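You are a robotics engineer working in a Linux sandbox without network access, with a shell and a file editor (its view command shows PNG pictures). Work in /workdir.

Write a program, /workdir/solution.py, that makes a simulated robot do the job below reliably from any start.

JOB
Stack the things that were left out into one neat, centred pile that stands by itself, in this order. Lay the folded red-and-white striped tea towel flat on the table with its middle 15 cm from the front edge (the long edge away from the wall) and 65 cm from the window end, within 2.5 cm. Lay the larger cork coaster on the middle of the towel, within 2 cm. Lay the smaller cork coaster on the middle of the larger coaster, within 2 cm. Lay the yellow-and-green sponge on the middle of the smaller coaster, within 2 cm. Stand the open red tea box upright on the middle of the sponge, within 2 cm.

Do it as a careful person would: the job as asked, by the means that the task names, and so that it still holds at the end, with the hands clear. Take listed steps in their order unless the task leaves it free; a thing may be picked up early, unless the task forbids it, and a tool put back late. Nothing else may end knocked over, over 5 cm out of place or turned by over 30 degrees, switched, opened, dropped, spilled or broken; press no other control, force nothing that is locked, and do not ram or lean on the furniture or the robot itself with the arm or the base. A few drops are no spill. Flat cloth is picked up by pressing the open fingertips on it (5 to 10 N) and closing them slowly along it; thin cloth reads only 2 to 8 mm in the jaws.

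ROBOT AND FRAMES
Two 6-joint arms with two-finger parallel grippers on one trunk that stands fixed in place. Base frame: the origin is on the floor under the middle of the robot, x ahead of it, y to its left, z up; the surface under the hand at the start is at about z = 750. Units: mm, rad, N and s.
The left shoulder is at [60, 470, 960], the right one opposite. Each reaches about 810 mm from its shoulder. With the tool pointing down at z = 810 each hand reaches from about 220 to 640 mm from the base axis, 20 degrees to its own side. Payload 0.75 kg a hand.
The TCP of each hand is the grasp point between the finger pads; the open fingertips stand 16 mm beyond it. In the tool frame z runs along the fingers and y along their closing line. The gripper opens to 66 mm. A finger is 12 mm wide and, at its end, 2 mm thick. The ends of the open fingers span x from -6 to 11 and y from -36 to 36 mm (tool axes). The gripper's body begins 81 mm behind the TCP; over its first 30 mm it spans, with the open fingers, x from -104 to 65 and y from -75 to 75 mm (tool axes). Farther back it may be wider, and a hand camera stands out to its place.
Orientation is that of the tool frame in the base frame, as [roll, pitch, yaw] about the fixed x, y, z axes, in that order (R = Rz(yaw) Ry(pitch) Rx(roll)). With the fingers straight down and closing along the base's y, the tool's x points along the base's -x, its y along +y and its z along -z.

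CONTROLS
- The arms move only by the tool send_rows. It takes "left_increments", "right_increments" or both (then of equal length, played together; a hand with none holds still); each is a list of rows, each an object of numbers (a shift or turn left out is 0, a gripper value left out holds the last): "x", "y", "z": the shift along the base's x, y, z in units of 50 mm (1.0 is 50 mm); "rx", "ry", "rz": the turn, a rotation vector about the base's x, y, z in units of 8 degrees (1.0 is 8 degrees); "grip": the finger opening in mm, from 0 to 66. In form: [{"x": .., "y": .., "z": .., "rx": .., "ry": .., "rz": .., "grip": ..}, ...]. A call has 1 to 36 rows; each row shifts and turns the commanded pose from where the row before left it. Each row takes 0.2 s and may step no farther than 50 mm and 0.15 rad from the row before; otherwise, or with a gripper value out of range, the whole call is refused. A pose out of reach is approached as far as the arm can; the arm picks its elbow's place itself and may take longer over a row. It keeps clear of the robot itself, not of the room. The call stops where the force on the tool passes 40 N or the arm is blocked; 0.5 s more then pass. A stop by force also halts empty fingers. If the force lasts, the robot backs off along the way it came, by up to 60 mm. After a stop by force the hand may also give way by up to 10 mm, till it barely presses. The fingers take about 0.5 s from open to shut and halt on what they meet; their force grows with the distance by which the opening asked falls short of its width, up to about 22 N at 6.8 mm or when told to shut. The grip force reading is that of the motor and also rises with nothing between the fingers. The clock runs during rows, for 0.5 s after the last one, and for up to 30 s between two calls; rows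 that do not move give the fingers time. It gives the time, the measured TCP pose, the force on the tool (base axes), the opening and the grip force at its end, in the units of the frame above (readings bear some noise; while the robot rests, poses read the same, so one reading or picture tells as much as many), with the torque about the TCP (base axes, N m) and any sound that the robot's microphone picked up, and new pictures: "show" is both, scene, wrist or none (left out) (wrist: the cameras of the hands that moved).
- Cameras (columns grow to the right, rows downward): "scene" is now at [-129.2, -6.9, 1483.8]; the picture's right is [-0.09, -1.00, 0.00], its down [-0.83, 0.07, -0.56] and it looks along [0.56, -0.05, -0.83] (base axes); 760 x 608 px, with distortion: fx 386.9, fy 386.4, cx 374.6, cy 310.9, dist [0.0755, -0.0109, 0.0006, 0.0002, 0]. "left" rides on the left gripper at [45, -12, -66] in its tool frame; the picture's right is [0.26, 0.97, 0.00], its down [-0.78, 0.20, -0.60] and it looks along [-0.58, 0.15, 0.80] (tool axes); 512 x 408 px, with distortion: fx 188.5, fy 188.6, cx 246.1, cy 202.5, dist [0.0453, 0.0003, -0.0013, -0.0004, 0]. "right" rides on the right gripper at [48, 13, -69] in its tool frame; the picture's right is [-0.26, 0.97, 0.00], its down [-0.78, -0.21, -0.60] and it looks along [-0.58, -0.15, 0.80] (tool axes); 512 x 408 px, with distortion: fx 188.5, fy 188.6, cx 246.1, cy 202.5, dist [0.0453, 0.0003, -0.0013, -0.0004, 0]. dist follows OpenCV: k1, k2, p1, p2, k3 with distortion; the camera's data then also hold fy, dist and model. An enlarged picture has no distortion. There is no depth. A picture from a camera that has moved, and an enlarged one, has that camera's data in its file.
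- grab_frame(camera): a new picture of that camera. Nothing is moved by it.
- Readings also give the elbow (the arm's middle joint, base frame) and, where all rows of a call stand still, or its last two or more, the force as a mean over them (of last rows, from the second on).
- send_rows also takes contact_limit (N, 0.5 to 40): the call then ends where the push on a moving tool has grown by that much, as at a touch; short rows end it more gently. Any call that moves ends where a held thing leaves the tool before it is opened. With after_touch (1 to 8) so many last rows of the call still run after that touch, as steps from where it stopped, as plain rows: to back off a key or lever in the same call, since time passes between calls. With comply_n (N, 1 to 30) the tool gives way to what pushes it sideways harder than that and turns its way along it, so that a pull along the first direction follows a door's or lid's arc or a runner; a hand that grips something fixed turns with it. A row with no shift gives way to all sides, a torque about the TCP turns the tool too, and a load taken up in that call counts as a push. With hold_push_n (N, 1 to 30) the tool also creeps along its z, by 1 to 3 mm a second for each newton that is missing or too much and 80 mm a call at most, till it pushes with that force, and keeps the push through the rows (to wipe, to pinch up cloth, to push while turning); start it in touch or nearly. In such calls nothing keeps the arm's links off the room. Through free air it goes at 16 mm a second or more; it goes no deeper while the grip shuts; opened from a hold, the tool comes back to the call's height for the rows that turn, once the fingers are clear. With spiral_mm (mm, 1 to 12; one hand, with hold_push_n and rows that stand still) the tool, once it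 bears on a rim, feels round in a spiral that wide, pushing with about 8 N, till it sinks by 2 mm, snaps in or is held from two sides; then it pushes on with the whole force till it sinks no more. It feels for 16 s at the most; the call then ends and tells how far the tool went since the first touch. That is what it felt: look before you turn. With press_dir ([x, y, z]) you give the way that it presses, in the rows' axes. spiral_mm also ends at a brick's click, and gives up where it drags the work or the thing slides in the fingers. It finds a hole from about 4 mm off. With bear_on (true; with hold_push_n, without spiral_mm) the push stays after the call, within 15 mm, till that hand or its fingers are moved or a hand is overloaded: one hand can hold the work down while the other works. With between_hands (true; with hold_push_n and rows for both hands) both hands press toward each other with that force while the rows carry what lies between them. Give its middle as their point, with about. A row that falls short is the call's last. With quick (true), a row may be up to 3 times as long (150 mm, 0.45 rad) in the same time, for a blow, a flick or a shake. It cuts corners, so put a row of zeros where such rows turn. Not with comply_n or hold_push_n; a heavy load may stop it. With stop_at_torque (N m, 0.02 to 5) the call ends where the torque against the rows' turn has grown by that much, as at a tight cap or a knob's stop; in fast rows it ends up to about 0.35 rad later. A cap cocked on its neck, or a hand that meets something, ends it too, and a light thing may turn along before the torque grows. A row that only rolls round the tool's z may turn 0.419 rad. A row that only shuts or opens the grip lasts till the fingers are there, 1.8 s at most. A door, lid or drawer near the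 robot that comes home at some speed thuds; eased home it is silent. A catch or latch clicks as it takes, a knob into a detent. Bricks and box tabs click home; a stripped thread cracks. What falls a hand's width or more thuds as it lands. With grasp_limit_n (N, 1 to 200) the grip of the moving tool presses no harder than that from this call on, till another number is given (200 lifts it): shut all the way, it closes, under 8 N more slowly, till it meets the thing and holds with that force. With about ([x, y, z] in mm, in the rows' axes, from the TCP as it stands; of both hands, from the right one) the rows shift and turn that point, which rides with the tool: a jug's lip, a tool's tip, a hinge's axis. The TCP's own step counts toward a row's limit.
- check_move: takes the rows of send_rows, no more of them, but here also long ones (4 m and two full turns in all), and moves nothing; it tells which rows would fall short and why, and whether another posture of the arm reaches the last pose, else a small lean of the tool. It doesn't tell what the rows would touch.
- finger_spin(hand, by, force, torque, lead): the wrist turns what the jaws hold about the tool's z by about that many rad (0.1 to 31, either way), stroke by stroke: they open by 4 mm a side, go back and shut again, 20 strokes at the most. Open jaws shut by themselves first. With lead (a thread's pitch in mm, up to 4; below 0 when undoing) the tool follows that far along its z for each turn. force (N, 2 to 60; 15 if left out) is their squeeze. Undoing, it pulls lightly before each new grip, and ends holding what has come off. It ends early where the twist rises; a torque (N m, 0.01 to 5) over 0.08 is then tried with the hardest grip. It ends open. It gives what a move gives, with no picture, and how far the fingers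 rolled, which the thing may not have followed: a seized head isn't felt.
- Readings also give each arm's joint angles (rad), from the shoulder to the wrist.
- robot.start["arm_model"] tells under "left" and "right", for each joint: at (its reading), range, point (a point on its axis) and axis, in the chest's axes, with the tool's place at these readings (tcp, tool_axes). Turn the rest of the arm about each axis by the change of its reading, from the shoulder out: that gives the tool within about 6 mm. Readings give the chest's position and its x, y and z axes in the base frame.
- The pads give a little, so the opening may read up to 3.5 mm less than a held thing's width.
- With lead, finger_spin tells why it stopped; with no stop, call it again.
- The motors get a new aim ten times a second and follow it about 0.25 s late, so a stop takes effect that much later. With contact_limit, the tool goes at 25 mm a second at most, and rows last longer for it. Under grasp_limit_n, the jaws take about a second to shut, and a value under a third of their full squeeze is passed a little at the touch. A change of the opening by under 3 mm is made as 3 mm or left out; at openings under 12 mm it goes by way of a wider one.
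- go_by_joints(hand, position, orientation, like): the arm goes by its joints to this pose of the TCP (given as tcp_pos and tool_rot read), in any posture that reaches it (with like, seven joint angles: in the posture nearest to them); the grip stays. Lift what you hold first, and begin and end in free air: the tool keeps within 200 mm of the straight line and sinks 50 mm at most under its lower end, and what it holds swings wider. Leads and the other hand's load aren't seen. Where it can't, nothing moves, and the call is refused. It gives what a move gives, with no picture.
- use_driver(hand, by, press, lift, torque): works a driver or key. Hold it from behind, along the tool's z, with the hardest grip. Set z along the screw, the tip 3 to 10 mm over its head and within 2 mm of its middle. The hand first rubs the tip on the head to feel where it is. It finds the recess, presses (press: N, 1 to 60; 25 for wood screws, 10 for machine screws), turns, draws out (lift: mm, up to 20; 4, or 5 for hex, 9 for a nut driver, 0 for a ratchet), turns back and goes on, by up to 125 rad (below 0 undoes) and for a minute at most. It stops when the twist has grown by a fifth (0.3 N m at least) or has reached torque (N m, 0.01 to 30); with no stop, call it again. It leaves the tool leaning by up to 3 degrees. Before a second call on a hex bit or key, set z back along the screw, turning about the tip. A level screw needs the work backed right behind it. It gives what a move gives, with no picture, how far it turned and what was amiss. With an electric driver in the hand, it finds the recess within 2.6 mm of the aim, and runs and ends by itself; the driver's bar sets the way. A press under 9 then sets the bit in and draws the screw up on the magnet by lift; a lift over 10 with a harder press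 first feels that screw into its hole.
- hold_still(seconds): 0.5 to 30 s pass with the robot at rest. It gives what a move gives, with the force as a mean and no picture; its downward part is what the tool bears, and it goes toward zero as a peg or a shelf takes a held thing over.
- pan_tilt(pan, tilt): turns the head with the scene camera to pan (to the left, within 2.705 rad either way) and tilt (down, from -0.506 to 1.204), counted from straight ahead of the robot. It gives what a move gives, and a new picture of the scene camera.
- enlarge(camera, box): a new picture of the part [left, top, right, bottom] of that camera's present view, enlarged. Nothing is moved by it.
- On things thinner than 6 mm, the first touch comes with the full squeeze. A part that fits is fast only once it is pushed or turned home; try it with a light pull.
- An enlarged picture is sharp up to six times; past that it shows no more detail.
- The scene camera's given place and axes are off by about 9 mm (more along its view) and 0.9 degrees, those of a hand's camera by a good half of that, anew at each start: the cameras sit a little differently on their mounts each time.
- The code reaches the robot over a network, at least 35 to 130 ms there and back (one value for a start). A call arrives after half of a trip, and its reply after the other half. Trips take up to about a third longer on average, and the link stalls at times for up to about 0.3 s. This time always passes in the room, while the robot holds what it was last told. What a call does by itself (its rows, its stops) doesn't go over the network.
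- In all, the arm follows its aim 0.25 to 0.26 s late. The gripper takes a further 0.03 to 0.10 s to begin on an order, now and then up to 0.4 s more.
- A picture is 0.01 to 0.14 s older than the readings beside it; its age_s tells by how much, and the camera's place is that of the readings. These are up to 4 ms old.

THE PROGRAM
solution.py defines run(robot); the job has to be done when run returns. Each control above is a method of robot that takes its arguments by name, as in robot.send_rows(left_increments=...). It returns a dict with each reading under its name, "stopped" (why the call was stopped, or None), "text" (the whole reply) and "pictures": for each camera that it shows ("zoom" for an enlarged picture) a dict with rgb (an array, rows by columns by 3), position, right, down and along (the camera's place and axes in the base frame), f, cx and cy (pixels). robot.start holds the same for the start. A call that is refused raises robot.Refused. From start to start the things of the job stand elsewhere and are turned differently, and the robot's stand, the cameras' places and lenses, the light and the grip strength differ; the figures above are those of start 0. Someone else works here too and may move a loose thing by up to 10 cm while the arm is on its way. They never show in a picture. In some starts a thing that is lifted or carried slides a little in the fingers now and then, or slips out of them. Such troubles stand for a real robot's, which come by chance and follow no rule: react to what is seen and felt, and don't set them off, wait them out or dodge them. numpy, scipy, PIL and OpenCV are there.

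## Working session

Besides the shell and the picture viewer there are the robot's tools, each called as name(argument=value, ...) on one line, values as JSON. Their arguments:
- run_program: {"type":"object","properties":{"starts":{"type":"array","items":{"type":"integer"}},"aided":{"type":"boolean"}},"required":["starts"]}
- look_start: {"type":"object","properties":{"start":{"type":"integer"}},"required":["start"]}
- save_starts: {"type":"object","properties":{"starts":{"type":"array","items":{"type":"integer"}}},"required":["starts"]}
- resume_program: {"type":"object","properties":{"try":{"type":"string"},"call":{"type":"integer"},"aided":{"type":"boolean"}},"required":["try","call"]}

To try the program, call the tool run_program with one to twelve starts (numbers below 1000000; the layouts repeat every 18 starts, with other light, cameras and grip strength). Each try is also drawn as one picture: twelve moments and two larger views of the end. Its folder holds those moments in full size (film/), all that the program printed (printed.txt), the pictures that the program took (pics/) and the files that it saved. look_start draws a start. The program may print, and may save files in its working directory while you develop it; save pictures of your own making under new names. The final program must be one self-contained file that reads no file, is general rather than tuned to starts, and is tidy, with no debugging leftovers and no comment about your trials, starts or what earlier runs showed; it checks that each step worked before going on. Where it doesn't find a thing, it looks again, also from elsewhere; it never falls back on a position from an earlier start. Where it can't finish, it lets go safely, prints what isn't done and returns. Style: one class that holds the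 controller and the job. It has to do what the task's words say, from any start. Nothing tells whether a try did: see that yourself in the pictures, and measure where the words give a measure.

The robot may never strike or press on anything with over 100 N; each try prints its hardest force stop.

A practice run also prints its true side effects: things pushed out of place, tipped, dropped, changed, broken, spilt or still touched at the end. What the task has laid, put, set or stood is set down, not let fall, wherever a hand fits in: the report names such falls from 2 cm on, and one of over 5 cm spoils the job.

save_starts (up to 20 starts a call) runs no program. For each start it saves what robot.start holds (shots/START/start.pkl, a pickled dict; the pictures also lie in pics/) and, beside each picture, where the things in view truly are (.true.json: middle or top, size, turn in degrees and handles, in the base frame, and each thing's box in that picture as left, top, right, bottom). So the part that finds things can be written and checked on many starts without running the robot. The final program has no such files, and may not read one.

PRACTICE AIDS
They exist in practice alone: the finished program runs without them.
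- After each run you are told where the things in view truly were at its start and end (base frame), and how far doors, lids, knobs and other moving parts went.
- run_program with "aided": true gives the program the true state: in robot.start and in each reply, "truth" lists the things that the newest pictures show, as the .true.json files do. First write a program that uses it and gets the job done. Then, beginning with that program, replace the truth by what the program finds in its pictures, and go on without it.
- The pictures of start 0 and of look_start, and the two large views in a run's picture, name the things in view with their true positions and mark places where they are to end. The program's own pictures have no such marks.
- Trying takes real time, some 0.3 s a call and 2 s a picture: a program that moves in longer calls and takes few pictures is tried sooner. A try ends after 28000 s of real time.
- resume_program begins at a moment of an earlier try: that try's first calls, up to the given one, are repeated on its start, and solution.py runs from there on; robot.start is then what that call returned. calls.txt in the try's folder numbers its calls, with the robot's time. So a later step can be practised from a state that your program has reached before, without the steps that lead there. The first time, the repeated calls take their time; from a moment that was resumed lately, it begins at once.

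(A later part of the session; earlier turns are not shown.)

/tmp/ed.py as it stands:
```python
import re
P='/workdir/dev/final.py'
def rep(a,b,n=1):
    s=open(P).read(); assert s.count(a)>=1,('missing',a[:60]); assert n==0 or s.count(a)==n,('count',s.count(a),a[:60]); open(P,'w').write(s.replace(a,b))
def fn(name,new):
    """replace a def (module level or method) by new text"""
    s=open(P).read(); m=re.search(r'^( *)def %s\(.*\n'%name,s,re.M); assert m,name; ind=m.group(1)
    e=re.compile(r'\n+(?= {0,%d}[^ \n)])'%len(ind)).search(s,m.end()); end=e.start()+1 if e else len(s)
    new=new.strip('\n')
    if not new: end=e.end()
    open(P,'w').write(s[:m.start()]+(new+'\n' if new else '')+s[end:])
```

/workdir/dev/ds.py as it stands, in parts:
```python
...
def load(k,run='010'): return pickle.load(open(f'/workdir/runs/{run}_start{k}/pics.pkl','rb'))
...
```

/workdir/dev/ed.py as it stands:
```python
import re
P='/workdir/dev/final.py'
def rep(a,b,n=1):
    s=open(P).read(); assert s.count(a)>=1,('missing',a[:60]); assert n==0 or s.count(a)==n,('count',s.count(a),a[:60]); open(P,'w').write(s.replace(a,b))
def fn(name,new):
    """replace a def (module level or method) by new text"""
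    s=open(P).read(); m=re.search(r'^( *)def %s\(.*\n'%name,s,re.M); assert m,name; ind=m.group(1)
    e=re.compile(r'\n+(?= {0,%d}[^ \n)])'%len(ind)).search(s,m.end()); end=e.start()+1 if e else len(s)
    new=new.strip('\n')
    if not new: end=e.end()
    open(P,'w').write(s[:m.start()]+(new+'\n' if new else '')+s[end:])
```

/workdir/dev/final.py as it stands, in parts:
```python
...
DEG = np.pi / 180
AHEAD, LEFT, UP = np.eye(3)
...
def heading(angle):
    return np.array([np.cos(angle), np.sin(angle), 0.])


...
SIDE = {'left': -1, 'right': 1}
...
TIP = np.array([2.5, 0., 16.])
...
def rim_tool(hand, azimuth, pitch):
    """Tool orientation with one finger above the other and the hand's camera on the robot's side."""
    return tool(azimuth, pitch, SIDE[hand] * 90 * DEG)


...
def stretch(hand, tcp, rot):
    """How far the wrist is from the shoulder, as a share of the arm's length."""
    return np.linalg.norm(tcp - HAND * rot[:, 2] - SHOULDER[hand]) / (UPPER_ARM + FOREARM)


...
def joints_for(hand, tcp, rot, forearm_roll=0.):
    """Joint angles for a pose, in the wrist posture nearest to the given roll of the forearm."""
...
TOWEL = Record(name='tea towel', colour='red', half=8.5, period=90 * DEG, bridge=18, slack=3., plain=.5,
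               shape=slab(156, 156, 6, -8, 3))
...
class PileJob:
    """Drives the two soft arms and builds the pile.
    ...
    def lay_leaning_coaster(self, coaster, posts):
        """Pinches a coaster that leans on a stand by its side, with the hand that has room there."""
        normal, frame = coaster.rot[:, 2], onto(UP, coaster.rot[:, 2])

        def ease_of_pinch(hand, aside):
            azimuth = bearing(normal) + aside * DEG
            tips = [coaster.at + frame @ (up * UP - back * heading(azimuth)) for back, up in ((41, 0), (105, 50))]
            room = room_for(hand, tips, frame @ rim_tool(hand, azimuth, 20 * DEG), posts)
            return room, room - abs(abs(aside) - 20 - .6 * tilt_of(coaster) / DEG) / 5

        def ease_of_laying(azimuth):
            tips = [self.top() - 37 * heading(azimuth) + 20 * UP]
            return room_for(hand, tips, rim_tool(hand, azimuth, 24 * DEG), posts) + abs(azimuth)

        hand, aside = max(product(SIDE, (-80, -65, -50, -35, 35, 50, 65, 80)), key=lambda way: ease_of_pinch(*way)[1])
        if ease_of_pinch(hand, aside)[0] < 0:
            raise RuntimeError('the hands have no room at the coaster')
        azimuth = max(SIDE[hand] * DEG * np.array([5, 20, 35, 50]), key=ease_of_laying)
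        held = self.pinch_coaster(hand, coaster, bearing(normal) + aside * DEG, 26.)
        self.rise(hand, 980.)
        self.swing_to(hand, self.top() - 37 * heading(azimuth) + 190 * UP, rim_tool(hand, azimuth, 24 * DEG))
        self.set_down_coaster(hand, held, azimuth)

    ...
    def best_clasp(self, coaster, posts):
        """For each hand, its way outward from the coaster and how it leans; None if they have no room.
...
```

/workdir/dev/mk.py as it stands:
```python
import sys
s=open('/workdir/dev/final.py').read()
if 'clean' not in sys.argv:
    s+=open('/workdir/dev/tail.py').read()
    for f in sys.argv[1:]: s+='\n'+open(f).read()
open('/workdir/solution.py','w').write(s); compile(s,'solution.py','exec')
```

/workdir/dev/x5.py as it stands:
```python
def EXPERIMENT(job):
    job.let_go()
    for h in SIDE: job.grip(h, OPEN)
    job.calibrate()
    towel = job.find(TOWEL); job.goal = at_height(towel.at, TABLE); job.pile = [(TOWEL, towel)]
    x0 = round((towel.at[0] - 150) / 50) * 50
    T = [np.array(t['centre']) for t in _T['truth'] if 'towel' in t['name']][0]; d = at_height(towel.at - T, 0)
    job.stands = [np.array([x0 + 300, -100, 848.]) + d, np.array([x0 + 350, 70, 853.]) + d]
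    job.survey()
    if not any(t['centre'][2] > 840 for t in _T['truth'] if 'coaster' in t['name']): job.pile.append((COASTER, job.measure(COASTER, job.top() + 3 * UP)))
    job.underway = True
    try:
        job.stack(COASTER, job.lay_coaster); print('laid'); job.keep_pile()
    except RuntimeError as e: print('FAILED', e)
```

View /workdir/pics/s.png

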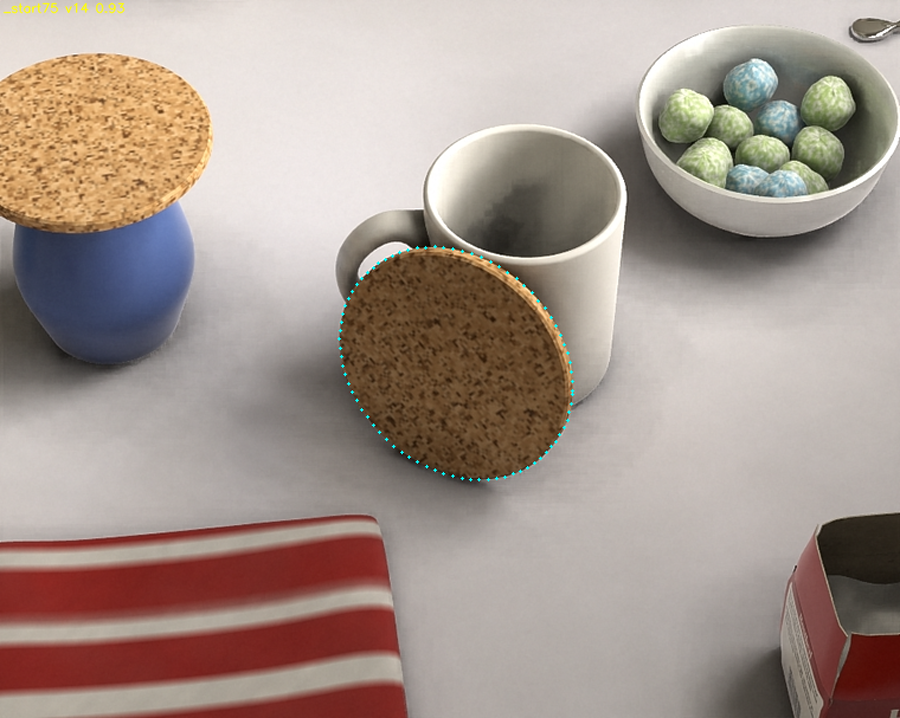

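```bash
cd /workdir/dev; cat > /tmp/e.py <<'E'
from ed import *
rep("hand, aside = max(product(SIDE, (-80, -65, -50, -35, 35, 50, 65, 80)), key=lambda way: ease_of_pinch(*way)[1])","hand, aside = max(product(SIDE, range(-78, 79, 6)), key=lambda way: ease_of_pinch(*way)[1])")
rep("if ease_of_pinch(hand, aside)[0] < 0:","if ease_of_pinch(hand, aside)[0] < -8:")
rep("if not any(t['centre'][2]","if not any(t['centre'][2]",0) if 0 else None
E
PYTHONPATH=. python3 /tmp/e.py; cd ..; python3 dev/mk.py dev/x5.py
```

```text
(no output)
```

resume_program(try="runs/030_start75", call=45, aided=true)

```text
start 75: the program ran to its end; ended at 295 s after 221 calls; force stops 0; side effects: mat was dropped, not set down; coaster was let fall 6 cm into its place; picture: runs/032_start75/film.png
truly, at the start (base frame, mm): folded tea towel middle [375.0, 234.0, 758.0], turned -168.0 degrees; table top [630.0, 150.0, 750.0], turned -90.0 degrees; coaster middle [550.0, -100.0, 848.0], turned -90.0 degrees; coaster middle [600.0, 70.0, 853.0], turned -90.0 degrees; sponge middle [616.0, 193.0, 766.0]; tea box middle [370.0, -247.0, 789.0], turned -90.0 degrees; mug middle [560.0, -82.0, 797.0], turned 90.0 degrees; milk jug middle [618.0, 70.0, 800.0], turned 0.0 degrees
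truly, at the end (base frame, mm): 
Looking again, as go_by_joints was refused (it found no way there; nothing moved).
Looking again, as go_by_joints was refused (it found no way there; nothing moved).
Looking again, as go_by_joints was refused (it found no way there; nothing moved).
FAILED the coaster does not come to its place
```

```bash
cd /workdir; sed -n 14,75p runs/032_start75/log.txt | cut -c1-190
```

```text
 v16 measure tea box exp [365. -260. 788.9] <[363.9 -259.6 789. ] yaw 90 tilt 0.1 sup 0.89 sh 0.89> TRUE [370.0, -247.0, 789.0] yaw -90.0 tilt 0
== lay_leaning_coaster <[507.3 -79. 798. ] yaw 180 tilt 72.8 sup 0.93 sh 0.93>
== pinch_coaster right <[507.3 -79. 798. ] yaw 180 tilt 72.8 sup 0.93 sh 0.93> 1.5133891432945406
 #20 swing_to r [420.4 -136.6 958.3] [-0.2 -0.6 -1.7] F [-0. 4. 6.] op 66.0 0.0 [42 2 124 -21 -3 28]
 #21 grip r [419.6 -135.8 957. ] F [-2. 1. 5.] op 26.0 0.0 [42 2 124 -24 -3 32]
 #22 move r [430.2 -138.1 861.3] [-0.2 -0.8 -1.6] F [3. 5. 7.] op 26.0 0.1 [41 17 127 -6 -21 12]
 v17 look coaster off [12.4 5.5 -10.6] skew [-0.4 -0.8 0.4] sup 0.98 sh 0.98 mount 0.58 [3. -6.2 -1.8]
 #24 move r [475.2 -131.9 835. ] [1.2 -0.2 -0.4] F [-11. -9. 4.] op 26.0 0.0 [36 30 116 -17 -22 20]
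 v18 look coaster off [14.7 6.2 -9.4] skew [-0.4 -0.7 0.2] sup 0.98 sh 0.78 mount 0.58 [3. -6.2 -1.8]
 #26 move r [484.3 -124. 827.4] [-0.2 0.1 0.8] F [-12. -8. 5.] op 26.0 0.0 [36 32 112 -18 -21 21]
 v19 look coaster off [14.2 6.2 -8.7] skew [-0.3 -0.7 0.3] sup 0.98 sh 0.78 mount 0.58 [3. -6.2 -1.8]
 #28 move r [492.7 -110.8 817. ] [0. 0.5 -0.5] F [-10. -9. 6.] op 26.0 0.1 [37 35 108 -16 -20 20]
 #29 grip r [490.7 -106.6 818.2] F [-9. -4. 4.] op 5.3 21.8 [37 35 108 -17 -21 21]
 #30 move r [451.8 -80. 870.9] [1. 0.4 2.7] F [12. 9. -8.] op 5.1 22.3 [45 26 111 2 -14 7]
 #31 move r [450.7 -79.8 980.2] [-1.2 0.1 0.2] F [-1. -2. -11.] op 5.1 22.5 [44 13 106 2 3 7]
!! swing_to RuntimeError('go_by_joints was refused (it found no way there; nothing moved)')
== let_go
 #32 move r [452.1 -80.2 871.3] [0.3 -0.2 0.4] F [4. 2. 6.] op 5.1 21.6 [45 23 115 6 -14 3]
 #33 move r [489.4 -107.1 816.9] [-1.4 -0.5 -1.3] F [-10. -6. 6.] op 5.1 22.3 [38 32 112 -14 -22 17]
 #34 grip r [489.5 -107.1 816.9] F [0. -0. -1.] op 29.9 0.0 [38 32 112 -14 -22 17]
 #35 move r [463.1 -132.9 843.3] [0.5 0.5 1.6] F [11. 10. -8.] op 29.9 0.1 [38 24 121 -15 -23 18]
 #36 move r [461.5 -132.6 950.8] [-1.6 0.2 0.8] F [0. -2. -4.] op 29.9 0.1 [37 9 118 -65 -7 69]
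 #37 swing_to r [319.9 -429.7 1056.6] [-0.1 0.3 1.6] F [-2. 1. -10.] op 29.9 0.1 [9 -18 106 0 91 9]
 v20 measure tea towel exp [392.7 34.9 758.7] <[391.7 36.8 758.6] yaw -0 tilt 0.8 sup 0.77 sh 0.77> TRUE [398.0, 47.0, 758.0] yaw -180.0 tilt 0
 v21 measure coaster exp [392.7 34.9 770.2] None TRUE [507.0, -84.0, 799.0] yaw -123.0 tilt 80
 v23 measure coaster exp [605.2 60.5 844.2] <[595.2 58.3 851.4] yaw 1 tilt 0.2 sup 1.00 sh 1.00> TRUE [600.0, 70.0, 853.0] yaw -90.0 tilt 0
 v24 measure coaster exp [605.2 60.5 844.2] <[593.6 58.2 849.3] yaw 40 tilt 95.7 sup 1.00 sh 1.00> TRUE [600.0, 70.0, 853.0] yaw -90.0 tilt 0
 measure_fallen <[605.2 60.5 844.2] yaw -0 tilt 0.7 sup 1.00 sh 1.00> -> [595.2 58.3 851.4] n [-0.3 -0.2 100. ] hover 0
 v25 measure coaster exp [501.1 -93.4 797.8] <[500. -95.7 799.4] yaw 39 tilt 79.5 sup 0.92 sh 0.92> TRUE [507.0, -84.0, 799.0] yaw -123.0 tilt 80
 v26 measure coaster exp [501.1 -93.4 797.8] <[500.9 -97.8 800.7] yaw -154 tilt 35.4 sup 0.91 sh 0.91> TRUE [507.0, -84.0, 799.0] yaw -123.0 tilt 80
 measure_fallen <[501.1 -93.4 797.8] yaw 40 tilt 82.0 sup 0.97 sh 0.97> -> [500. -95.7 799.4] n [-71.2 67.8 18.2] hover 0
== lay_coaster <[500. -95.7 799.4] yaw 39 tilt 79.5 sup 0.92 sh 0.92>
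 v28 measure tea box exp [365. -259.9 788.9] <[363.9 -259.6 789. ] yaw 90 tilt 0.1 sup 0.88 sh 0.88> TRUE [370.0, -247.0, 789.0] yaw -90.0 tilt 0
== lay_leaning_coaster <[500. -95.7 799.4] yaw 39 tilt 79.5 sup 0.92 sh 0.92>
== pinch_coaster right <[500. -95.7 799.4] yaw 39 tilt 79.5 sup 0.92 sh 0.92> 1.5430875225848022
 #47 swing_to r [411.1 -123.6 958.5] [0.4 -0.1 -1.5] F [1. 2. 7.] op 29.9 0.0 [52 5 114 -46 23 55]
 #48 grip r [409.7 -123.1 957.2] F [2. 4. 6.] op 26.0 0.0 [52 5 115 -47 23 56]
 #49 move r [420.6 -126.7 878.1] [0.7 0.4 0.5] F [-0. 0. 2.] op 26.0 0.0 [50 15 120 -87 15 98]
 v29 look coaster off [23.1 3.7 0.2] skew [0.8 0.5 1.4] sup 0.96 sh 0.94 mount 0.58 [3. -6.2 -1.8]
 #51 move r [461.7 -133.9 848.5] [-0.7 -0.1 -0.1] F [-11. -8. 5.] op 26.0 0.1 [43 25 110 -91 12 97]
 v30 look coaster off [22.7 4.5 0.6] skew [1.1 0.8 0.9] sup 0.97 sh 0.78 mount 0.58 [3. -6.2 -1.8]
 #53 move r [472.8 -130.1 837.7] [-0.5 -0.3 -0.4] F [-10. -6. 6.] op 26.0 0.0 [43 28 108 -96 12 101]
 v31 look coaster off [22.7 4.9 1.3] skew [1.1 0.9 0.8] sup 0.98 sh 0.75 mount 0.58 [3. -6.2 -1.8]
 #55 move r [482.7 -121.1 825.5] [0.1 -0.6 -0.7] F [-10. -8. 7.] op 26.0 0.0 [43 31 104 -95 12 100]
 #56 grip r [482.5 -117.7 826.3] F [-6. -2. 2.] op 5.1 21.8 [43 31 104 -95 12 100]
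 #57 move r [446. -81.8 877. ] [-0.9 2.1 0.7] F [1. -2. -8.] op 5.1 22.3 [50 25 103 -65 18 75]
 #58 move r [445.5 -79.7 980.9] [-0.6 2. 0.9] F [-0. -3. -9.] op 5.1 22.0 [50 15 95 -35 29 42]
!! swing_to RuntimeError('go_by_joints was refused (it found no way there; nothing moved)')
== let_go
 #59 move r [447.1 -82.2 877.3] [1. -0.4 0.3] F [2. 3. 4.] op 5.1 22.0 [51 22 107 -70 17 81]
 #60 move r [481.3 -115.8 828.5] [-1.2 1.9 2.2] F [-6. -4. 8.] op 5.1 22.3 [44 28 109 -108 11 114]
 #61 grip r [481.7 -114.3 829.4] F [2. 2. 0.] op 29.9 0.0 [44 28 109 -110 11 116]
 #62 move r [453.2 -129. 860.7] [0.4 1.8 1. ] F [11. 8. -8.] op 29.9 0.0 [45 20 116 -101 11 109]
 #63 move r [452.8 -126.7 951.6] [-0.5 2.3 1.6] F [0. -4. -8.] op 29.9 0.0 [46 9 111 -41 17 47]
 #64 swing_to r [320.9 -429.7 1056.4] [0.9 0.3 1.4] F [1. 1. -7.] op 29.9 0.1 [9 -18 106 0 91 8]
 v32 measure tea towel exp [392.7 34.9 758.7] <[391.8 36.8 758.6] yaw -0 tilt 0.8 sup 0.77 sh 0.77> TRUE [398.0, 47.0, 758.0] yaw -180.0 tilt 0
 v33 measure coaster exp [392.7 34.9 770.2] None TRUE [487.0, -95.0, 800.0] yaw -146.0 tilt 90
 v35 measure coaster exp [605.3 60.5 844. ] <[595.2 58.3 851.3] yaw 1 tilt 0.2 sup 1.00 sh 1.00> TRUE [600.0, 70.0, 853.0] yaw -90.0 tilt 0
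 v36 measure coaster exp [605.3 60.5 844. ] <[593.6 58.2 849.3] yaw 38 tilt 95.7 sup 1.00 sh 1.00> TRUE [600.0, 70.0, 853.0] yaw -90.0 tilt 0
 measure_fallen <[605.3 60.5 844. ] yaw 0 tilt 0.6 sup 1.00 sh 1.00> -> [595.2 58.3 851.3] n [-0.3 -0.2 100. ] hover 0
 v37 measure coaster exp [473.2 -105.9 812.7] <[482. -109.4 800.3] yaw -8 tilt 47.0 sup 0.88 sh 0.88> TRUE [487.0, -95.0, 800.0] yaw -146.0 tilt 90
 v38 measure coaster exp [473.2 -105.9 812.7] <[481.2 -107.4 799.5] yaw -149 tilt 89.5 sup 0.89 sh 0.89> TRUE [487.0, -95.0, 800.0] yaw -146.0 tilt 90
```

View /workdir/runs/032_start75/film.png

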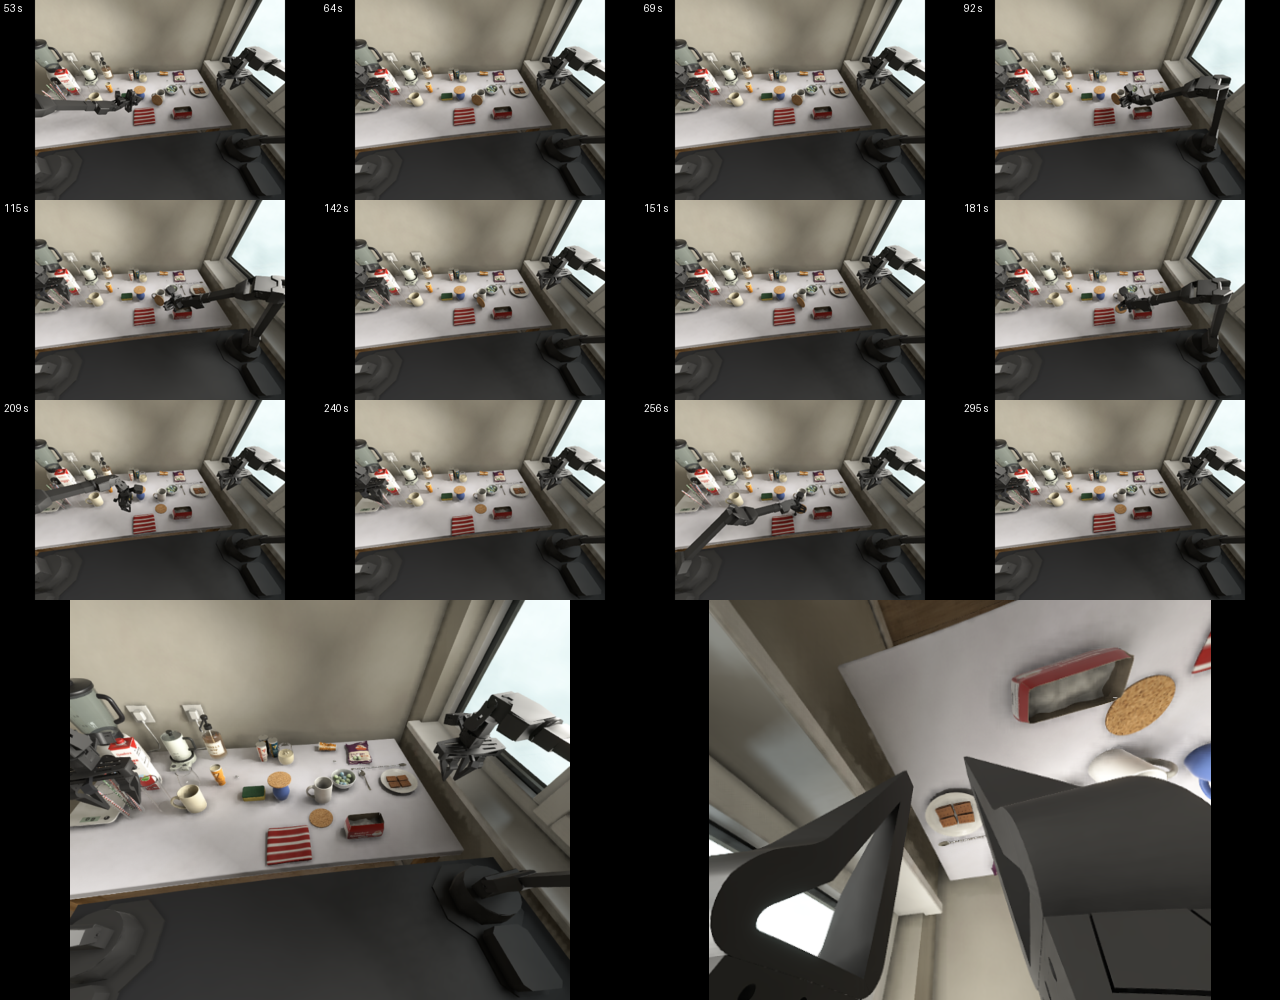

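```bash
cd /workdir; grep -v "measure coaster exp \[60\|measure_fallen <\[60\|measure tea" runs/032_start75/log.txt | sed -n 85,190p | cut -c1-170
```

```text
 v58 measure coaster exp [610.6 57.4 844.4] <[598.8 55.5 849.8] yaw 28 tilt 96.1 sup 1.00 sh 1.00> TRUE [600.0, 70.0, 853.0] yaw -90.0 tilt 0
 measure_fallen <[610.6 57.4 844.4] yaw 0 tilt 0.8 sup 1.00 sh 1.00> -> [600.4 55.5 851.7] n [-0.4 -0.1 100. ] hover 0
 v59 measure coaster exp [482. -108.6 806.9] <[486.8 -112.1 801.2] yaw -10 tilt 43.7 sup 0.93 sh 0.93> TRUE [487.0, -95.0, 800.0] yaw -146.0 tilt 90
 v60 measure coaster exp [482. -108.6 806.9] <[486.1 -110.1 800.3] yaw -147 tilt 89.6 sup 0.94 sh 0.94> TRUE [487.0, -95.0, 800.0] yaw -146.0 tilt 90
 measure_fallen <[482. -108.6 806.9] yaw -1 tilt 44.4 sup 0.96 sh 0.96> -> [486.1 -110.1 800.3] n [-55.9 82.9 0.7] hover 12
== lay_coaster <[486.1 -110.1 800.3] yaw -147 tilt 89.6 sup 0.94 sh 0.94>
== lay_leaning_coaster <[486.1 -110.1 800.3] yaw -147 tilt 89.6 sup 0.94 sh 0.94>
== pinch_coaster right <[486.1 -110.1 800.3] yaw -147 tilt 89.6 sup 0.94 sh 0.94> 1.4309991042027477
 #97 swing_to r [391.7 -102.1 959. ] [-0.1 -0. -1. ] F [-7. -13. -1.] op 29.9 0.1 [63 13 102 -51 50 66]
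 #98 grip r [392. -100.1 959.6] F [-5. -11. 0.] op 26.0 0.0 [63 13 102 -52 50 66]
 #99 move r [399.1 -107.8 878.8] [-1.1 0.6 0.2] F [1. 5. 5.] op 26.0 0.0 [62 21 108 -64 41 82]
 v64 look coaster off [13.3 5. -0.5] skew [1.2 0.8 1.8] sup 1.00 sh 1.00 mount 0.58 [3. -6.2 -1.8]
 #101 move r [440.5 -130.3 853.7] [-0.2 -1.2 -0.2] F [-10. -11. 3.] op 26.0 0.1 [54 27 104 -67 38 82]
 v65 look coaster off [11.9 5.4 0.6] skew [1.4 0.9 1.6] sup 0.98 sh 0.78 mount 0.58 [3. -6.2 -1.8]
 #103 move r [451.6 -129.5 842.1] [-0.8 0.1 -1.3] F [-8. -11. 4.] op 26.0 0.1 [54 29 103 -69 37 82]
 v66 look coaster off [10.4 6.2 1.9] skew [1.8 1.2 1.7] sup 0.98 sh 0.76 mount 0.58 [3. -6.2 -1.8]
 #105 move r [463.2 -124.9 830.9] [-0.3 0.1 0.6] F [-10. -11. 5.] op 26.0 0.0 [53 32 100 -70 37 83]
 #106 grip r [464. -123.6 831.3] F [-9. -9. 4.] op 5.1 22.1 [53 32 100 -70 37 83]
 #107 move r [436.5 -79.6 883.7] [0.4 2.6 2.3] F [-1. -4. -9.] op 5.1 22.3 [59 29 93 -59 45 73]
 #108 move r [436.3 -76.6 982.8] [-0.2 3. 2.8] F [-1. -3. -10.] op 5.1 21.8 [59 21 85 -48 53 57]
!! swing_to RuntimeError('go_by_joints was refused (it found no way there; nothing moved)')
== let_go
 #109 move r [437. -79.6 883.6] [0.5 0. -0.1] F [1. 5. 5.] op 5.1 22.1 [59 26 98 -59 41 75]
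 #110 move r [464.5 -123.1 833. ] [0.5 0.6 1.7] F [0. 4. 6.] op 5.1 22.0 [53 30 104 -71 33 84]
 #111 grip r [464.3 -123.1 832.6] F [-2. -1. 0.] op 29.9 0.0 [53 30 104 -71 33 84]
 #112 move r [432.7 -123.5 866.7] [0.3 3. 2.5] F [9. 11. -6.] op 29.9 0.1 [56 22 109 -67 36 83]
 #113 move r [431.6 -120.3 952.5] [-1.1 3.2 2.5] F [-1. -2. -9.] op 29.9 0.1 [56 13 103 -52 42 64]
 #114 swing_to r [319.8 -429.6 1055.6] [-0.2 0.4 0.6] F [12. 3. 4.] op 29.9 0.0 [9 -18 106 0 91 9]
 v68 measure coaster exp [392.7 34.9 770.2] None TRUE [457.0, -94.0, 753.0] yaw -168.0 tilt 180
 v72 measure coaster exp [430.4 -101.4 774.6] <[448.4 -106. 751.4] yaw 11 tilt 75.3 sup 0.97 sh 0.97> TRUE [457.0, -94.0, 753.0] yaw -168.0 tilt 180
 v73 measure coaster exp [430.4 -101.4 774.6] <[450. -106.3 753.2] yaw -179 tilt 0.3 sup 1.00 sh 1.00> TRUE [457.0, -94.0, 753.0] yaw -168.0 tilt 180
 measure_fallen <[430.4 -101.4 774.6] yaw 14 tilt 77.2 sup 1.00 sh 1.00> -> [450. -106.3 753.2] n [-0.5 -0.2 100. ] hover 1
== lay_coaster <[450. -106.3 753.2] yaw -179 tilt 0.3 sup 1.00 sh 1.00>
== lay_flat_coaster <[450. -106.3 753.2] yaw -179 tilt 0.3 sup 1.00 sh 1.00>
 v76 measure coaster exp [450. -106.3 753.2] <[449.7 -106.2 753.7] yaw -179 tilt 0.3 sup 0.99 sh 0.99> TRUE [457.0, -94.0, 753.0] yaw -168.0 tilt 180
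== make_room <[449.7 -106.2 753.7] yaw -179 tilt 0.3 sup 0.99 sh 0.99>
== slide_towel <[392.7 34.9 758.7] yaw 1 tilt 0.4 sup 0.61 sh 0.61> [337.7 34.9 750. ]
 #125 swing_to l [392.7 99.9 908. ] [1.3 0. 0.9] F [-12. 12. -0.] op 66.0 0.1 [45 25 83 9 64 -47]
 #126 move l [391.1 99.7 876.4] [-0.4 -0.1 -0.7] F [2. -2. 6.] op 66.0 0.1 [45 27 86 9 59 -48]
 v77 look tea towel off [11.4 11.1 -7.7] skew [-0.9 1.9 7.9] sup 0.91 sh 0.84 mount 0.66 [-4.5 1.9 5. ]
 #128 move l [390.1 100.4 825.7] [-1.3 0.5 -1.5] F [-3. 2. 4.] op 66.0 0.1 [43 32 89 10 52 -60]
 v78 look tea towel off [6.8 6. -7. ] skew [-1.8 3.1 8.1] sup 0.96 sh 0.75 mount 0.69 [-4.2 1.2 4.9]
 #130 move l [393.1 99.8 783.8] [1.7 -0.1 1.6] F [2. -2. 6.] op 66.0 0.1 [45 36 90 8 45 -58]
 #139 swing_to l [326.8 100. 861.3] [2.4 -0.6 1.6] F [1. -1. -8.] op 66.0 0.1 [51 22 97 6 54 -49]
== let_go
 #140 move l [328.6 108. 907.1] [1. 0. 1.5] F [1. -2. -9.] op 66.0 0.1 [50 18 94 5 61 -49]
 #141 move l [329.2 107.7 951.3] [0.5 -0.3 1.3] F [0. -1. -8.] op 66.0 0.1 [50 15 89 5 69 -49]
 #142 swing_to l [320.1 430.2 1054.5] [0.1 0.2 -0.5] F [12. -3. 4.] op 66.0 0.1 [9 -18 107 0 91 8]
 v83 measure coaster exp [321.8 36.1 770.4] None TRUE [457.0, -94.0, 753.0] yaw -168.0 tilt 180
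 v87 measure coaster exp [428.8 -101.1 776.9] <[447.8 -105.8 752.2] yaw 12 tilt 75.4 sup 0.99 sh 0.99> TRUE [457.0, -94.0, 753.0] yaw -168.0 tilt 180
 v88 measure coaster exp [428.8 -101.1 776.9] <[450.6 -106.4 752.5] yaw 173 tilt 0.4 sup 0.99 sh 0.99> TRUE [457.0, -94.0, 753.0] yaw -168.0 tilt 180
 measure_fallen <[428.8 -101.1 776.9] yaw 9 tilt 77.7 sup 1.00 sh 1.00> -> [450.6 -106.4 752.5] n [-0.7 -0.2 100. ] hover 0
== lay_coaster <[450.6 -106.4 752.5] yaw 173 tilt 0.4 sup 0.99 sh 0.99>
== lay_flat_coaster <[450.6 -106.4 752.5] yaw 173 tilt 0.4 sup 0.99 sh 0.99>
 v91 measure coaster exp [450.6 -106.4 752.5] <[449.7 -106.1 753.7] yaw 173 tilt 0.3 sup 0.99 sh 0.99> TRUE [457.0, -94.0, 753.0] yaw -168.0 tilt 180
== make_room <[449.7 -106.1 753.7] yaw 173 tilt 0.3 sup 0.99 sh 0.99>
== point_at left <[449.7 -106.1 753.7] yaw 173 tilt 0.3 sup 0.99 sh 0.99> [430.9 -85.3 756.6]
 #153 swing_to l [427.9 -81.2 927.7] [-0.3 -0. 0.8] F [-15. 24. -3.] op 66.0 0.0 [59 50 38 -10 65 21]
 #154 move l [430.4 -85.2 880.4] [-0.5 0.1 -1.3] F [2. -4. 5.] op 66.0 0.1 [59 52 42 -10 59 22]
 v92 look coaster off [0.1 -0.2 -1. ] skew [-3.2 5.4 -0. ] sup 0.98 sh 0.98 mount 0.69 [-4.2 1.2 4.9]
 #156 grip l [428.1 -85.2 877.5] F [-14. 25. -2.] op 0.0 16.3 [59 53 42 -10 59 22]
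 #157 move l [431.6 -84.9 796.7] [0.6 0.4 0. ] F [2. -3. 6.] op 0.0 15.9 [61 58 49 -20 48 30]
 v93 look coaster off [-0.4 0.2 1.3] skew [-2.4 4.6 0. ] sup 0.97 sh 0.78 mount 0.69 [-4.2 1.2 4.9]
 #159 move l [430.9 -84.9 772.1] [-0. 0.4 -0.5] F [0. -2. 5.] op 0.0 15.4 [61 60 49 -20 46 31]
 #160 move l [433.8 -88.2 759.6] [2.9 -2.9 10.9] F [-13. 20. 10.] op 0.0 16.5 [61 61 49 -21 43 31]
 #161 move l [392.3 -43.3 755.2] [2.3 -3.6 6.6] F [10. -18. -7.] op 0.0 15.8 [62 49 75 -29 32 43]
 #162 move l [389.8 -40.3 797.5] [-0.2 -0.6 0.8] F [9. -16. -8.] op 0.0 15.7 [62 44 76 -26 36 39]
== let_go
 #163 move l [373.8 -28.4 838.1] [0.4 -1.8 1. ] F [9. -17. -6.] op 0.0 15.8 [63 37 81 -26 38 39]
 #164 move l [372.3 -29.7 950.8] [-1.5 -1.3 0.8] F [0. -1. -8.] op 0.0 15.6 [63 29 72 -19 53 30]
 #165 swing_to l [320.3 429.7 1054.9] [0.3 -0.3 -0.1] F [12. -3. 4.] op 0.0 16.0 [9 -17 106 0 91 9]
 v95 measure coaster exp [316.7 47.2 770.4] None 
 v99 measure coaster exp [427.1 -99.3 777.6] <[446.7 -104.6 751.7] yaw 4 tilt 75.1 sup 0.98 sh 0.98> 
 v100 measure coaster exp [427.1 -99.3 777.6] <[448.6 -104.9 753.3] yaw 173 tilt 0.3 sup 0.98 sh 0.98> 
 measure_fallen <[427.1 -99.3 777.6] yaw 3 tilt 77.7 sup 1.00 sh 1.00> -> [448.6 -104.9 753.3] n [-0.5 -0.2 100. ] hover 1
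== lay_coaster <[448.6 -104.9 753.3] yaw 173 tilt 0.3 sup 0.98 sh 0.98>
== lay_flat_coaster <[448.6 -104.9 753.3] yaw 173 tilt 0.3 sup 0.98 sh 0.98>
 v103 measure coaster exp [448.6 -104.9 753.3] <[449.2 -105.1 752.5] yaw 173 tilt 0.5 sup 0.99 sh 0.99> 
== make_room <[449.2 -105.1 752.5] yaw 173 tilt 0.5 sup 0.99 sh 0.99>
== point_at left <[449.2 -105.1 752.5] yaw 173 tilt 0.5 sup 0.99 sh 0.99> [430.9 -84. 755.4]
 #176 swing_to l [428.6 -79.9 926.4] [0.5 -0.1 0.7] F [-14. 24. -2.] op 0.0 15.9 [59 50 39 -10 65 21]
 #177 move l [430.1 -85. 881.1] [-0.8 -1. 0.7] F [2. -2. 6.] op 66.0 0.1 [59 52 43 -10 59 22]
 v104 look coaster off [-0.4 -0.3 1. ] skew [-3.3 5.3 -0. ] sup 0.98 sh 0.98 mount 0.69 [-4.2 1.2 4.9]
 #179 grip l [428.9 -85.6 879.2] F [-1. 4. 4.] op 0.0 16.7 [59 52 43 -10 59 22]
 #180 move l [430.5 -84.6 794.6] [-0.3 -0.6 -0.8] F [3. -3. 5.] op 0.0 17.0 [61 58 49 -21 49 30]
 v105 look coaster off [-1.4 0.3 2.1] skew [-2.5 4.6 0. ] sup 0.95 sh 0.78 mount 0.69 [-4.2 1.2 4.9]
 #182 move l [431. -83.4 772.3] [0.2 0.6 0.9] F [1. -3. 5.] op 0.0 16.6 [61 59 51 -20 45 30]
 #183 move l [433.9 -87.1 758.7] [3.1 -3.1 11.3] F [-8. 15. 11.] op 0.0 16.8 [61 61 50 -21 43 31]
 #184 move l [387. -32.4 753.5] [3.3 -2.6 6. ] F [10. -17. -7.] op 0.0 16.9 [62 47 79 -31 30 45]
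 #185 move l [383.2 -30.7 794.8] [-0.4 -1. -0.6] F [5. -10. -8.] op 0.0 16.9 [62 42 80 -27 35 40]
== let_go
 #186 move l [369. -18.7 836.2] [1.8 -1.7 1.7] F [9. -17. -7.] op 0.0 16.7 [63 35 84 -26 37 40]
 #187 move l [369. -20.1 951.2] [-0. -1.5 1.2] F [1. -1. -8.] op 0.0 16.2 [63 27 75 -19 53 31]
 #188 swing_to l [320.7 429.9 1054.3] [0.7 -0.1 -0.7] F [12. -3. 4.] op 0.0 16.8 [9 -17 106 0 91 8]
 v107 measure coaster exp [308.4 55.6 770.4] None 
 v111 measure coaster exp [427.3 -97.9 775.3] <[444.8 -102.5 752.4] yaw 47 tilt 75.1 sup 0.99 sh 0.99> 
 v112 measure coaster exp [427.3 -97.9 775.3] <[447.2 -103. 753.2] yaw -165 tilt 0.3 sup 0.98 sh 0.98> 
 measure_fallen <[427.3 -97.9 775.3] yaw 50 tilt 77.1 sup 1.00 sh 1.00> -> [447.2 -103. 753.2] n [-0.5 -0.3 100. ] hover 1
== lay_coaster <[447.2 -103. 753.2] yaw -165 tilt 0.3 sup 0.98 sh 0.98>
== lay_flat_coaster <[447.2 -103. 753.2] yaw -165 tilt 0.3 sup 0.98 sh 0.98>
 v115 measure coaster exp [447.2 -103. 753.2] <[447.3 -103. 753.1] yaw -164 tilt 0.3 sup 0.99 sh 0.99> 
== make_room <[447.3 -103. 753.1] yaw -164 tilt 0.3 sup 0.99 sh 0.99>
== slide_towel <[308.4 55.6 758.9] yaw 3 tilt 0.4> [337.7 34.9 750. ]
 #199 swing_to l [306.6 119.7 908.3] [1.3 -0.8 1. ] F [-7. 10. 1.] op 0.0 16.8 [52 11 103 8 56 -40]
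 #200 move l [306.5 119.2 877.8] [1.1 -1.4 0.5] F [2. -0. 6.] op 66.0 0.0 [52 14 105 9 51 -41]
 v116 look tea towel off [13.4 12.6 -6.6] skew [-0.7 1.6 8.3] sup 0.89 sh 0.83 mount 0.69 [-4.2 1.2 4.9]
```

```bash
cd /workdir/dev; cat > t16.py <<'E'
from final import *
np.set_printoptions(precision=1,suppress=True,linewidth=200)
top=np.array([393,35,767.])
for hand in SIDE:
  for az in (5,20,35,50):
    az=SIDE[hand]*az*DEG
    for up in (190,20):
        rot=rim_tool(hand,az,24*DEG); tip=top-37*heading(az)+up*UP
        print(hand,round(az/DEG),up,np.round(joints_for(hand,tip-rot@TIP,rot)/DEG),round(stretch(hand,tip-rot@TIP,rot),2))
import pickle,glob
s=pickle.load(open(glob.glob('../shots/*/start.pkl')[0],'rb'))
print([np.round(np.array(j['range'])/DEG) for j in s['arm_model']['right']['joints']] if 'joints' in s['arm_model']['right'] else s['arm_model']['right'])
E
python3 t16.py
```

```text
left -5 190 [  76.   24.  100.  -78.   62. -153.] 0.71
left -5 20 [ 76.  46. 100.  89. -60.  53.] 0.71
left -20 190 [ 72.  15. 114.  87. -46.  32.] 0.63
left -20 20 [ 72.  41. 113.  65. -53.  65.] 0.63
left -35 190 [ 64.  10. 123.  63. -30.  44.] 0.56
left -35 20 [ 64.  38. 123.  36. -50.  78.] 0.56
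left -50 190 [ 54.   7. 126.  11. -20.  81.] 0.54
left -50 20 [ 54.  37. 126.   5. -50.  89.] 0.54
right 5 190 [  78.   35.   80.  -74.   66. -162.] 0.82
right 5 20 [  78.   55.   80.  -83.   62. -141.] 0.82
right 20 190 [  75.   26.   96.  -85.   49. -157.] 0.74
right 20 20 [ 75.  48.  96.  76. -50.  52.] 0.74
right 35 190 [ 69.  19. 108.  76. -32.  32.] 0.67
right 35 20 [ 69.  43. 107.  48. -44.  67.] 0.67
right 50 190 [ 60.  16. 113.  34. -17.  62.] 0.63
right 50 20 [ 60.  41. 113.  14. -41.  83.] 0.63
{'at': [0.89204, 0.22305, 0.0, 1.46346, -0.00017, 1.46782, 0.89029], 'range': [[-3.05433, 3.05433], [-1.81514, 1.22173], [0.0, 0.0], [0.03491, 3.10669], [-3.05433, 3.05433], [-1.8326, 2.19911], [-3.05433, 3.05433]], 'point': [[60.0, -470.0, -48.1], [60.0, -470.0, 0.0], [60.0, -470.0, 0.0], [138.1, -373.2, 279.4], [262.9, -218.5, 256.3], [325.2, -141.2, 244.8], [324.4, -142.3, 140.0]], 'axis': [[0.0, 0.0, 1.0], [-0.7783, 0.6279, 0.0], [0.0, 0.0, 0.0], [-0.7783, 0.6279, 0.0], [0.6237, 0.7731, -0.1154], [-0.7783, 0.6279, -0.0001], [-0.0079, -0.01, -0.9999]], 'slides': [False, False, False, False, False, False, False], 'tcp': [323.7, -143.2, 45.0], 'tool_axes': [[-1.0, -0.0008, 0.0071], [-0.0009, 1.0, -0.01], [-0.0071, -0.01, -0.9999]]}
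```

```bash
cd /workdir; grep -n "slide_towel" -A14 runs/032_start75/log.txt | cut -c1-170 | grep -v "look\|== let" | head -40; python3 - <<'E'
import glob,json,numpy as np
seen={}
for d in sorted(glob.glob('shots/*'),key=lambda s:int(s.split('/')[-1])):
    n=int(d.split('/')[-1])
    if n%18 in seen: continue
    f=glob.glob(d+'/pics/*scene*.true.json')
    if not f: continue
    T=json.load(open(f[0])); T=T if isinstance(T,list) else T.get('things',T)
    g=lambda s:[t.get('centre') or t.get('middle') for t in T if s in t['name']]
    seen[n%18]=1
    c=sorted(g('coaster')); x0=c[0][0]-300 if c else 250
    print(n%18,x0,[ (s,[(round(p[0]-x0-150),round(p[1]-50)) for p in g(s)]) for s in ('towel','sponge','tea box')])
E
```

```text
144:== slide_towel <[392.7 34.9 758.7] yaw 1 tilt 0.4 sup 0.61 sh 0.61> [337.7 34.9 750. ]
145- #125 swing_to l [392.7 99.9 908. ] [1.3 0. 0.9] F [-12. 12. -0.] op 66.0 0.1 [45 25 83 9 64 -47]
146- #126 move l [391.1 99.7 876.4] [-0.4 -0.1 -0.7] F [2. -2. 6.] op 66.0 0.1 [45 27 86 9 59 -48]
148- #128 move l [390.1 100.4 825.7] [-1.3 0.5 -1.5] F [-3. 2. 4.] op 66.0 0.1 [43 32 89 10 52 -60]
150- #130 move l [393.1 99.8 783.8] [1.7 -0.1 1.6] F [2. -2. 6.] op 66.0 0.1 [45 36 90 8 45 -58]
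151- v79 measure tea towel exp [392.7 34.9 758.7] <[393.2 32.3 758.6] yaw 1 tilt 0.6 sup 0.63 sh 0.49> TRUE [398.0, 47.0, 758.0] yaw -180.0 tilt 0
152- v80 measure tea towel exp [349.5 33.3 758.6] <[352.3 33.2 758.6] yaw 1 tilt 0.7 sup 0.73 sh 0.49> TRUE [357.0, 48.0, 756.0] yaw -179.0 tilt 0
153- v81 measure tea towel exp [337.8 33.9 758.6] <[338.1 34.2 758.6] yaw 1 tilt 0.8 sup 0.73 sh 0.49> TRUE [343.0, 49.0, 756.0] yaw -179.0 tilt 0
154- #139 swing_to l [326.8 100. 861.3] [2.4 -0.6 1.6] F [1. -1. -8.] op 66.0 0.1 [51 22 97 6 54 -49]
156- #140 move l [328.6 108. 907.1] [1. 0. 1.5] F [1. -2. -9.] op 66.0 0.1 [50 18 94 5 61 -49]
157- #141 move l [329.2 107.7 951.3] [0.5 -0.3 1.3] F [0. -1. -8.] op 66.0 0.1 [50 15 89 5 69 -49]
158- #142 swing_to l [320.1 430.2 1054.5] [0.1 0.2 -0.5] F [12. -3. 4.] op 66.0 0.1 [9 -18 107 0 91 8]
--
228:== slide_towel <[308.4 55.6 758.9] yaw 3 tilt 0.4> [337.7 34.9 750. ]
229- #199 swing_to l [306.6 119.7 908.3] [1.3 -0.8 1. ] F [-7. 10. 1.] op 0.0 16.8 [52 11 103 8 56 -40]
230- #200 move l [306.5 119.2 877.8] [1.1 -1.4 0.5] F [2. -0. 6.] op 66.0 0.0 [52 14 105 9 51 -41]
232- #202 move l [304.6 120.5 827.7] [-0.7 -0.1 0.3] F [1. -2. 6.] op 66.0 0.1 [49 20 109 10 43 -54]
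234- #204 move l [305.4 120.7 782.1] [0.1 0.2 -0.3] F [2. -1. 6.] op 66.0 0.0 [51 26 110 10 35 -54]
235- v118 measure tea towel exp [308.4 55.6 758.9] <[309.2 54.7 758.8] yaw 2 tilt 0.5 sup 0.72 sh 0.49> 
236- v119 measure tea towel exp [333.2 33.8 758.8] <[331.3 33.4 758.8] yaw 1 tilt 0.5 sup 0.73 sh 0.49> 
237- v120 measure tea towel exp [335.5 32.6 758.8] <[335. 32.5 758.8] yaw 1 tilt 0.6 sup 0.73 sh 0.49> 
238- #213 swing_to l [342. 96.6 865.2] [1.7 -1.3 1.2] F [1. 1. -9.] op 66.0 0.0 [49 24 93 7 56 -51]
240- #214 move l [344.4 104.1 911.4] [1.5 -0.6 1.9] F [1. -1. -10.] op 66.0 0.1 [48 20 91 7 63 -51]
241- #215 move l [345.2 103.6 951.7] [0.8 -0.5 1.7] F [1. -1. -9.] op 66.0 0.0 [48 18 86 6 70 -50]
242- #216 swing_to l [320.4 429.7 1054.9] [0.4 -0.3 -0.1] F [12. -2. 3.] op 66.0 0.1 [9 -18 107 0 91 9]
0 200.0 [('towel', [(-61, 274)]), ('sponge', [(225, 210)]), ('tea box', [(45, -206)])]
1 250.0 [('towel', [(-73, 199)]), ('sponge', [(117, 239)]), ('tea box', [(-6, -332)])]
2 250.0 [('towel', [(-72, 248)]), ('sponge', [(154, 206)]), ('tea box', [(5, -242)])]
3 250.0 [('towel', [(-25, 184)]), ('sponge', [(216, 143)]), ('tea box', [(-30, -297)])]
4 250.0 [('towel', [(-22, 258)]), ('sponge', [(209, 246)]), ('tea box', [(66, -279)])]
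5 250.0 [('towel', [(-50, 315)]), ('sponge', [(195, 168)]), ('tea box', [(-31, -412)])]
6 250.0 [('towel', [(-48, 221)]), ('sponge', [(164, 258)]), ('tea box', [(-92, -203)])]
7 250.0 [('towel', [(-30, 200)]), ('sponge', [(193, 127)]), ('tea box', [(21, -163)])]
8 250.0 [('towel', [(-88, 182)]), ('sponge', [(68, 294)]), ('tea box', [(-101, -328)])]
9 300.0 [('towel', [(-38, 264)]), ('sponge', [(131, 197)]), ('tea box', [(-115, -377)])]
10 300.0 [('towel', [(-48, 141)]), ('sponge', [(197, 260)]), ('tea box', [(4, -174)])]
11 200.0 [('towel', [(-67, 277)]), ('sponge', [(249, 152)]), ('tea box', [(-38, -325)])]
12 200.0 [('towel', [(3, 127)]), ('sponge', [(191, 146)]), ('tea box', [(-81, -300)])]
13 250.0 [('towel', [(4, 109)]), ('sponge', [(197, 243)]), ('tea box', [(-80, -272)])]
14 250.0 [('towel', [(11, 93)]), ('sponge', [(201, 123)]), ('tea box', [(-52, -212)])]
15 300.0 [('towel', [(-72, 331)]), ('sponge', [(108, 177)]), ('tea box', [(-101, -325)])]
16 250.0 [('towel', [(30, 109)]), ('sponge', [(194, 218)]), ('tea box', [(-87, -379)])]
17 250.0 [('towel', [(-27, 185)]), ('sponge', [(217, 227)]), ('tea box', [(-120, -297)])]
```

```bash
cd /workdir/dev; cat > t17.py <<'E'
from final import *
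import time
np.set_printoptions(precision=1,suppress=True,linewidth=200)
job=PileJob.__new__(PileJob)
for x0,bx in ((200,(45,-206)),(250,(21,-163)),(300,(-115,-377)),(300,(4,-174))):
    goal=np.array([x0+150,50,750.]); job.goal=goal
    stands=[np.array([x0+300,-100,848.]),np.array([x0+350,70,853.])]
    posts=stands+[goal+[bx[0],bx[1]+k,78] for k in (-40,0,40)]
    for a in ((0,0),(-20,90)):
        job.pile=[(TOWEL,Record(at=goal+[a[0],a[1],8.5],rot=np.eye(3)))]
        print(x0,bx,a)
        for dx in (120,80,40,0):
            row=''
            for dy in (40,0,-40,-80,-120):
                c=Record(at=goal+[dx,dy,3],rot=np.eye(3)); t=time.time()
                k=job.best_clasp(c,posts); row+=' %3s'%('%.0f'%min(l.room for l in k.values()) if k else '-')
            print('  ',dx,row)
print(time.time()-t)
E
python3 t17.py
```

```text
200 (45, -206) (0, 0)
   120   12   -   -   -   -
   80   12   3   -   -   -
   40   12  12   6   -   -
   0   12  12  12  12  12
200 (45, -206) (-20, 90)
   120   12   -   -   -   -
   80   12   3   -   -   -
   40   12  12   6   -   -
   0   12  12  12  12  12
250 (21, -163) (0, 0)
   120    -   -   -   -   -
   80    8   -   -   -   -
   40   12   6   -   -   -
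   0   12  12  12  12   -
250 (21, -163) (-20, 90)
   120    -   -   -   -   -
   80    8   -   -   -   -
   40   12   -   -   -   -
   0   12  12  12   9   -
300 (-115, -377) (0, 0)
   120   10   -   -   -   -
   80   12  12   4   7  12
   40   12  12  12  12  12
   0   12  12  12  12  12
300 (-115, -377) (-20, 90)
   120   10   -   -   -   -
   80   12  12   2   7  12
   40   12  12  12  12  12
   0   12  12  12  12  12
300 (4, -174) (0, 0)
   120    -   -   -   -   -
   80    9   -   -   -   -
   40   12   6   -   -   -
   0   12  12  12   4   -
300 (4, -174) (-20, 90)
   120    -   -   -   -   -
   80    9   -   -   -   -
   40   12   -   -   -   -
   0   12   6   -   1   -
0.028992652893066406
```

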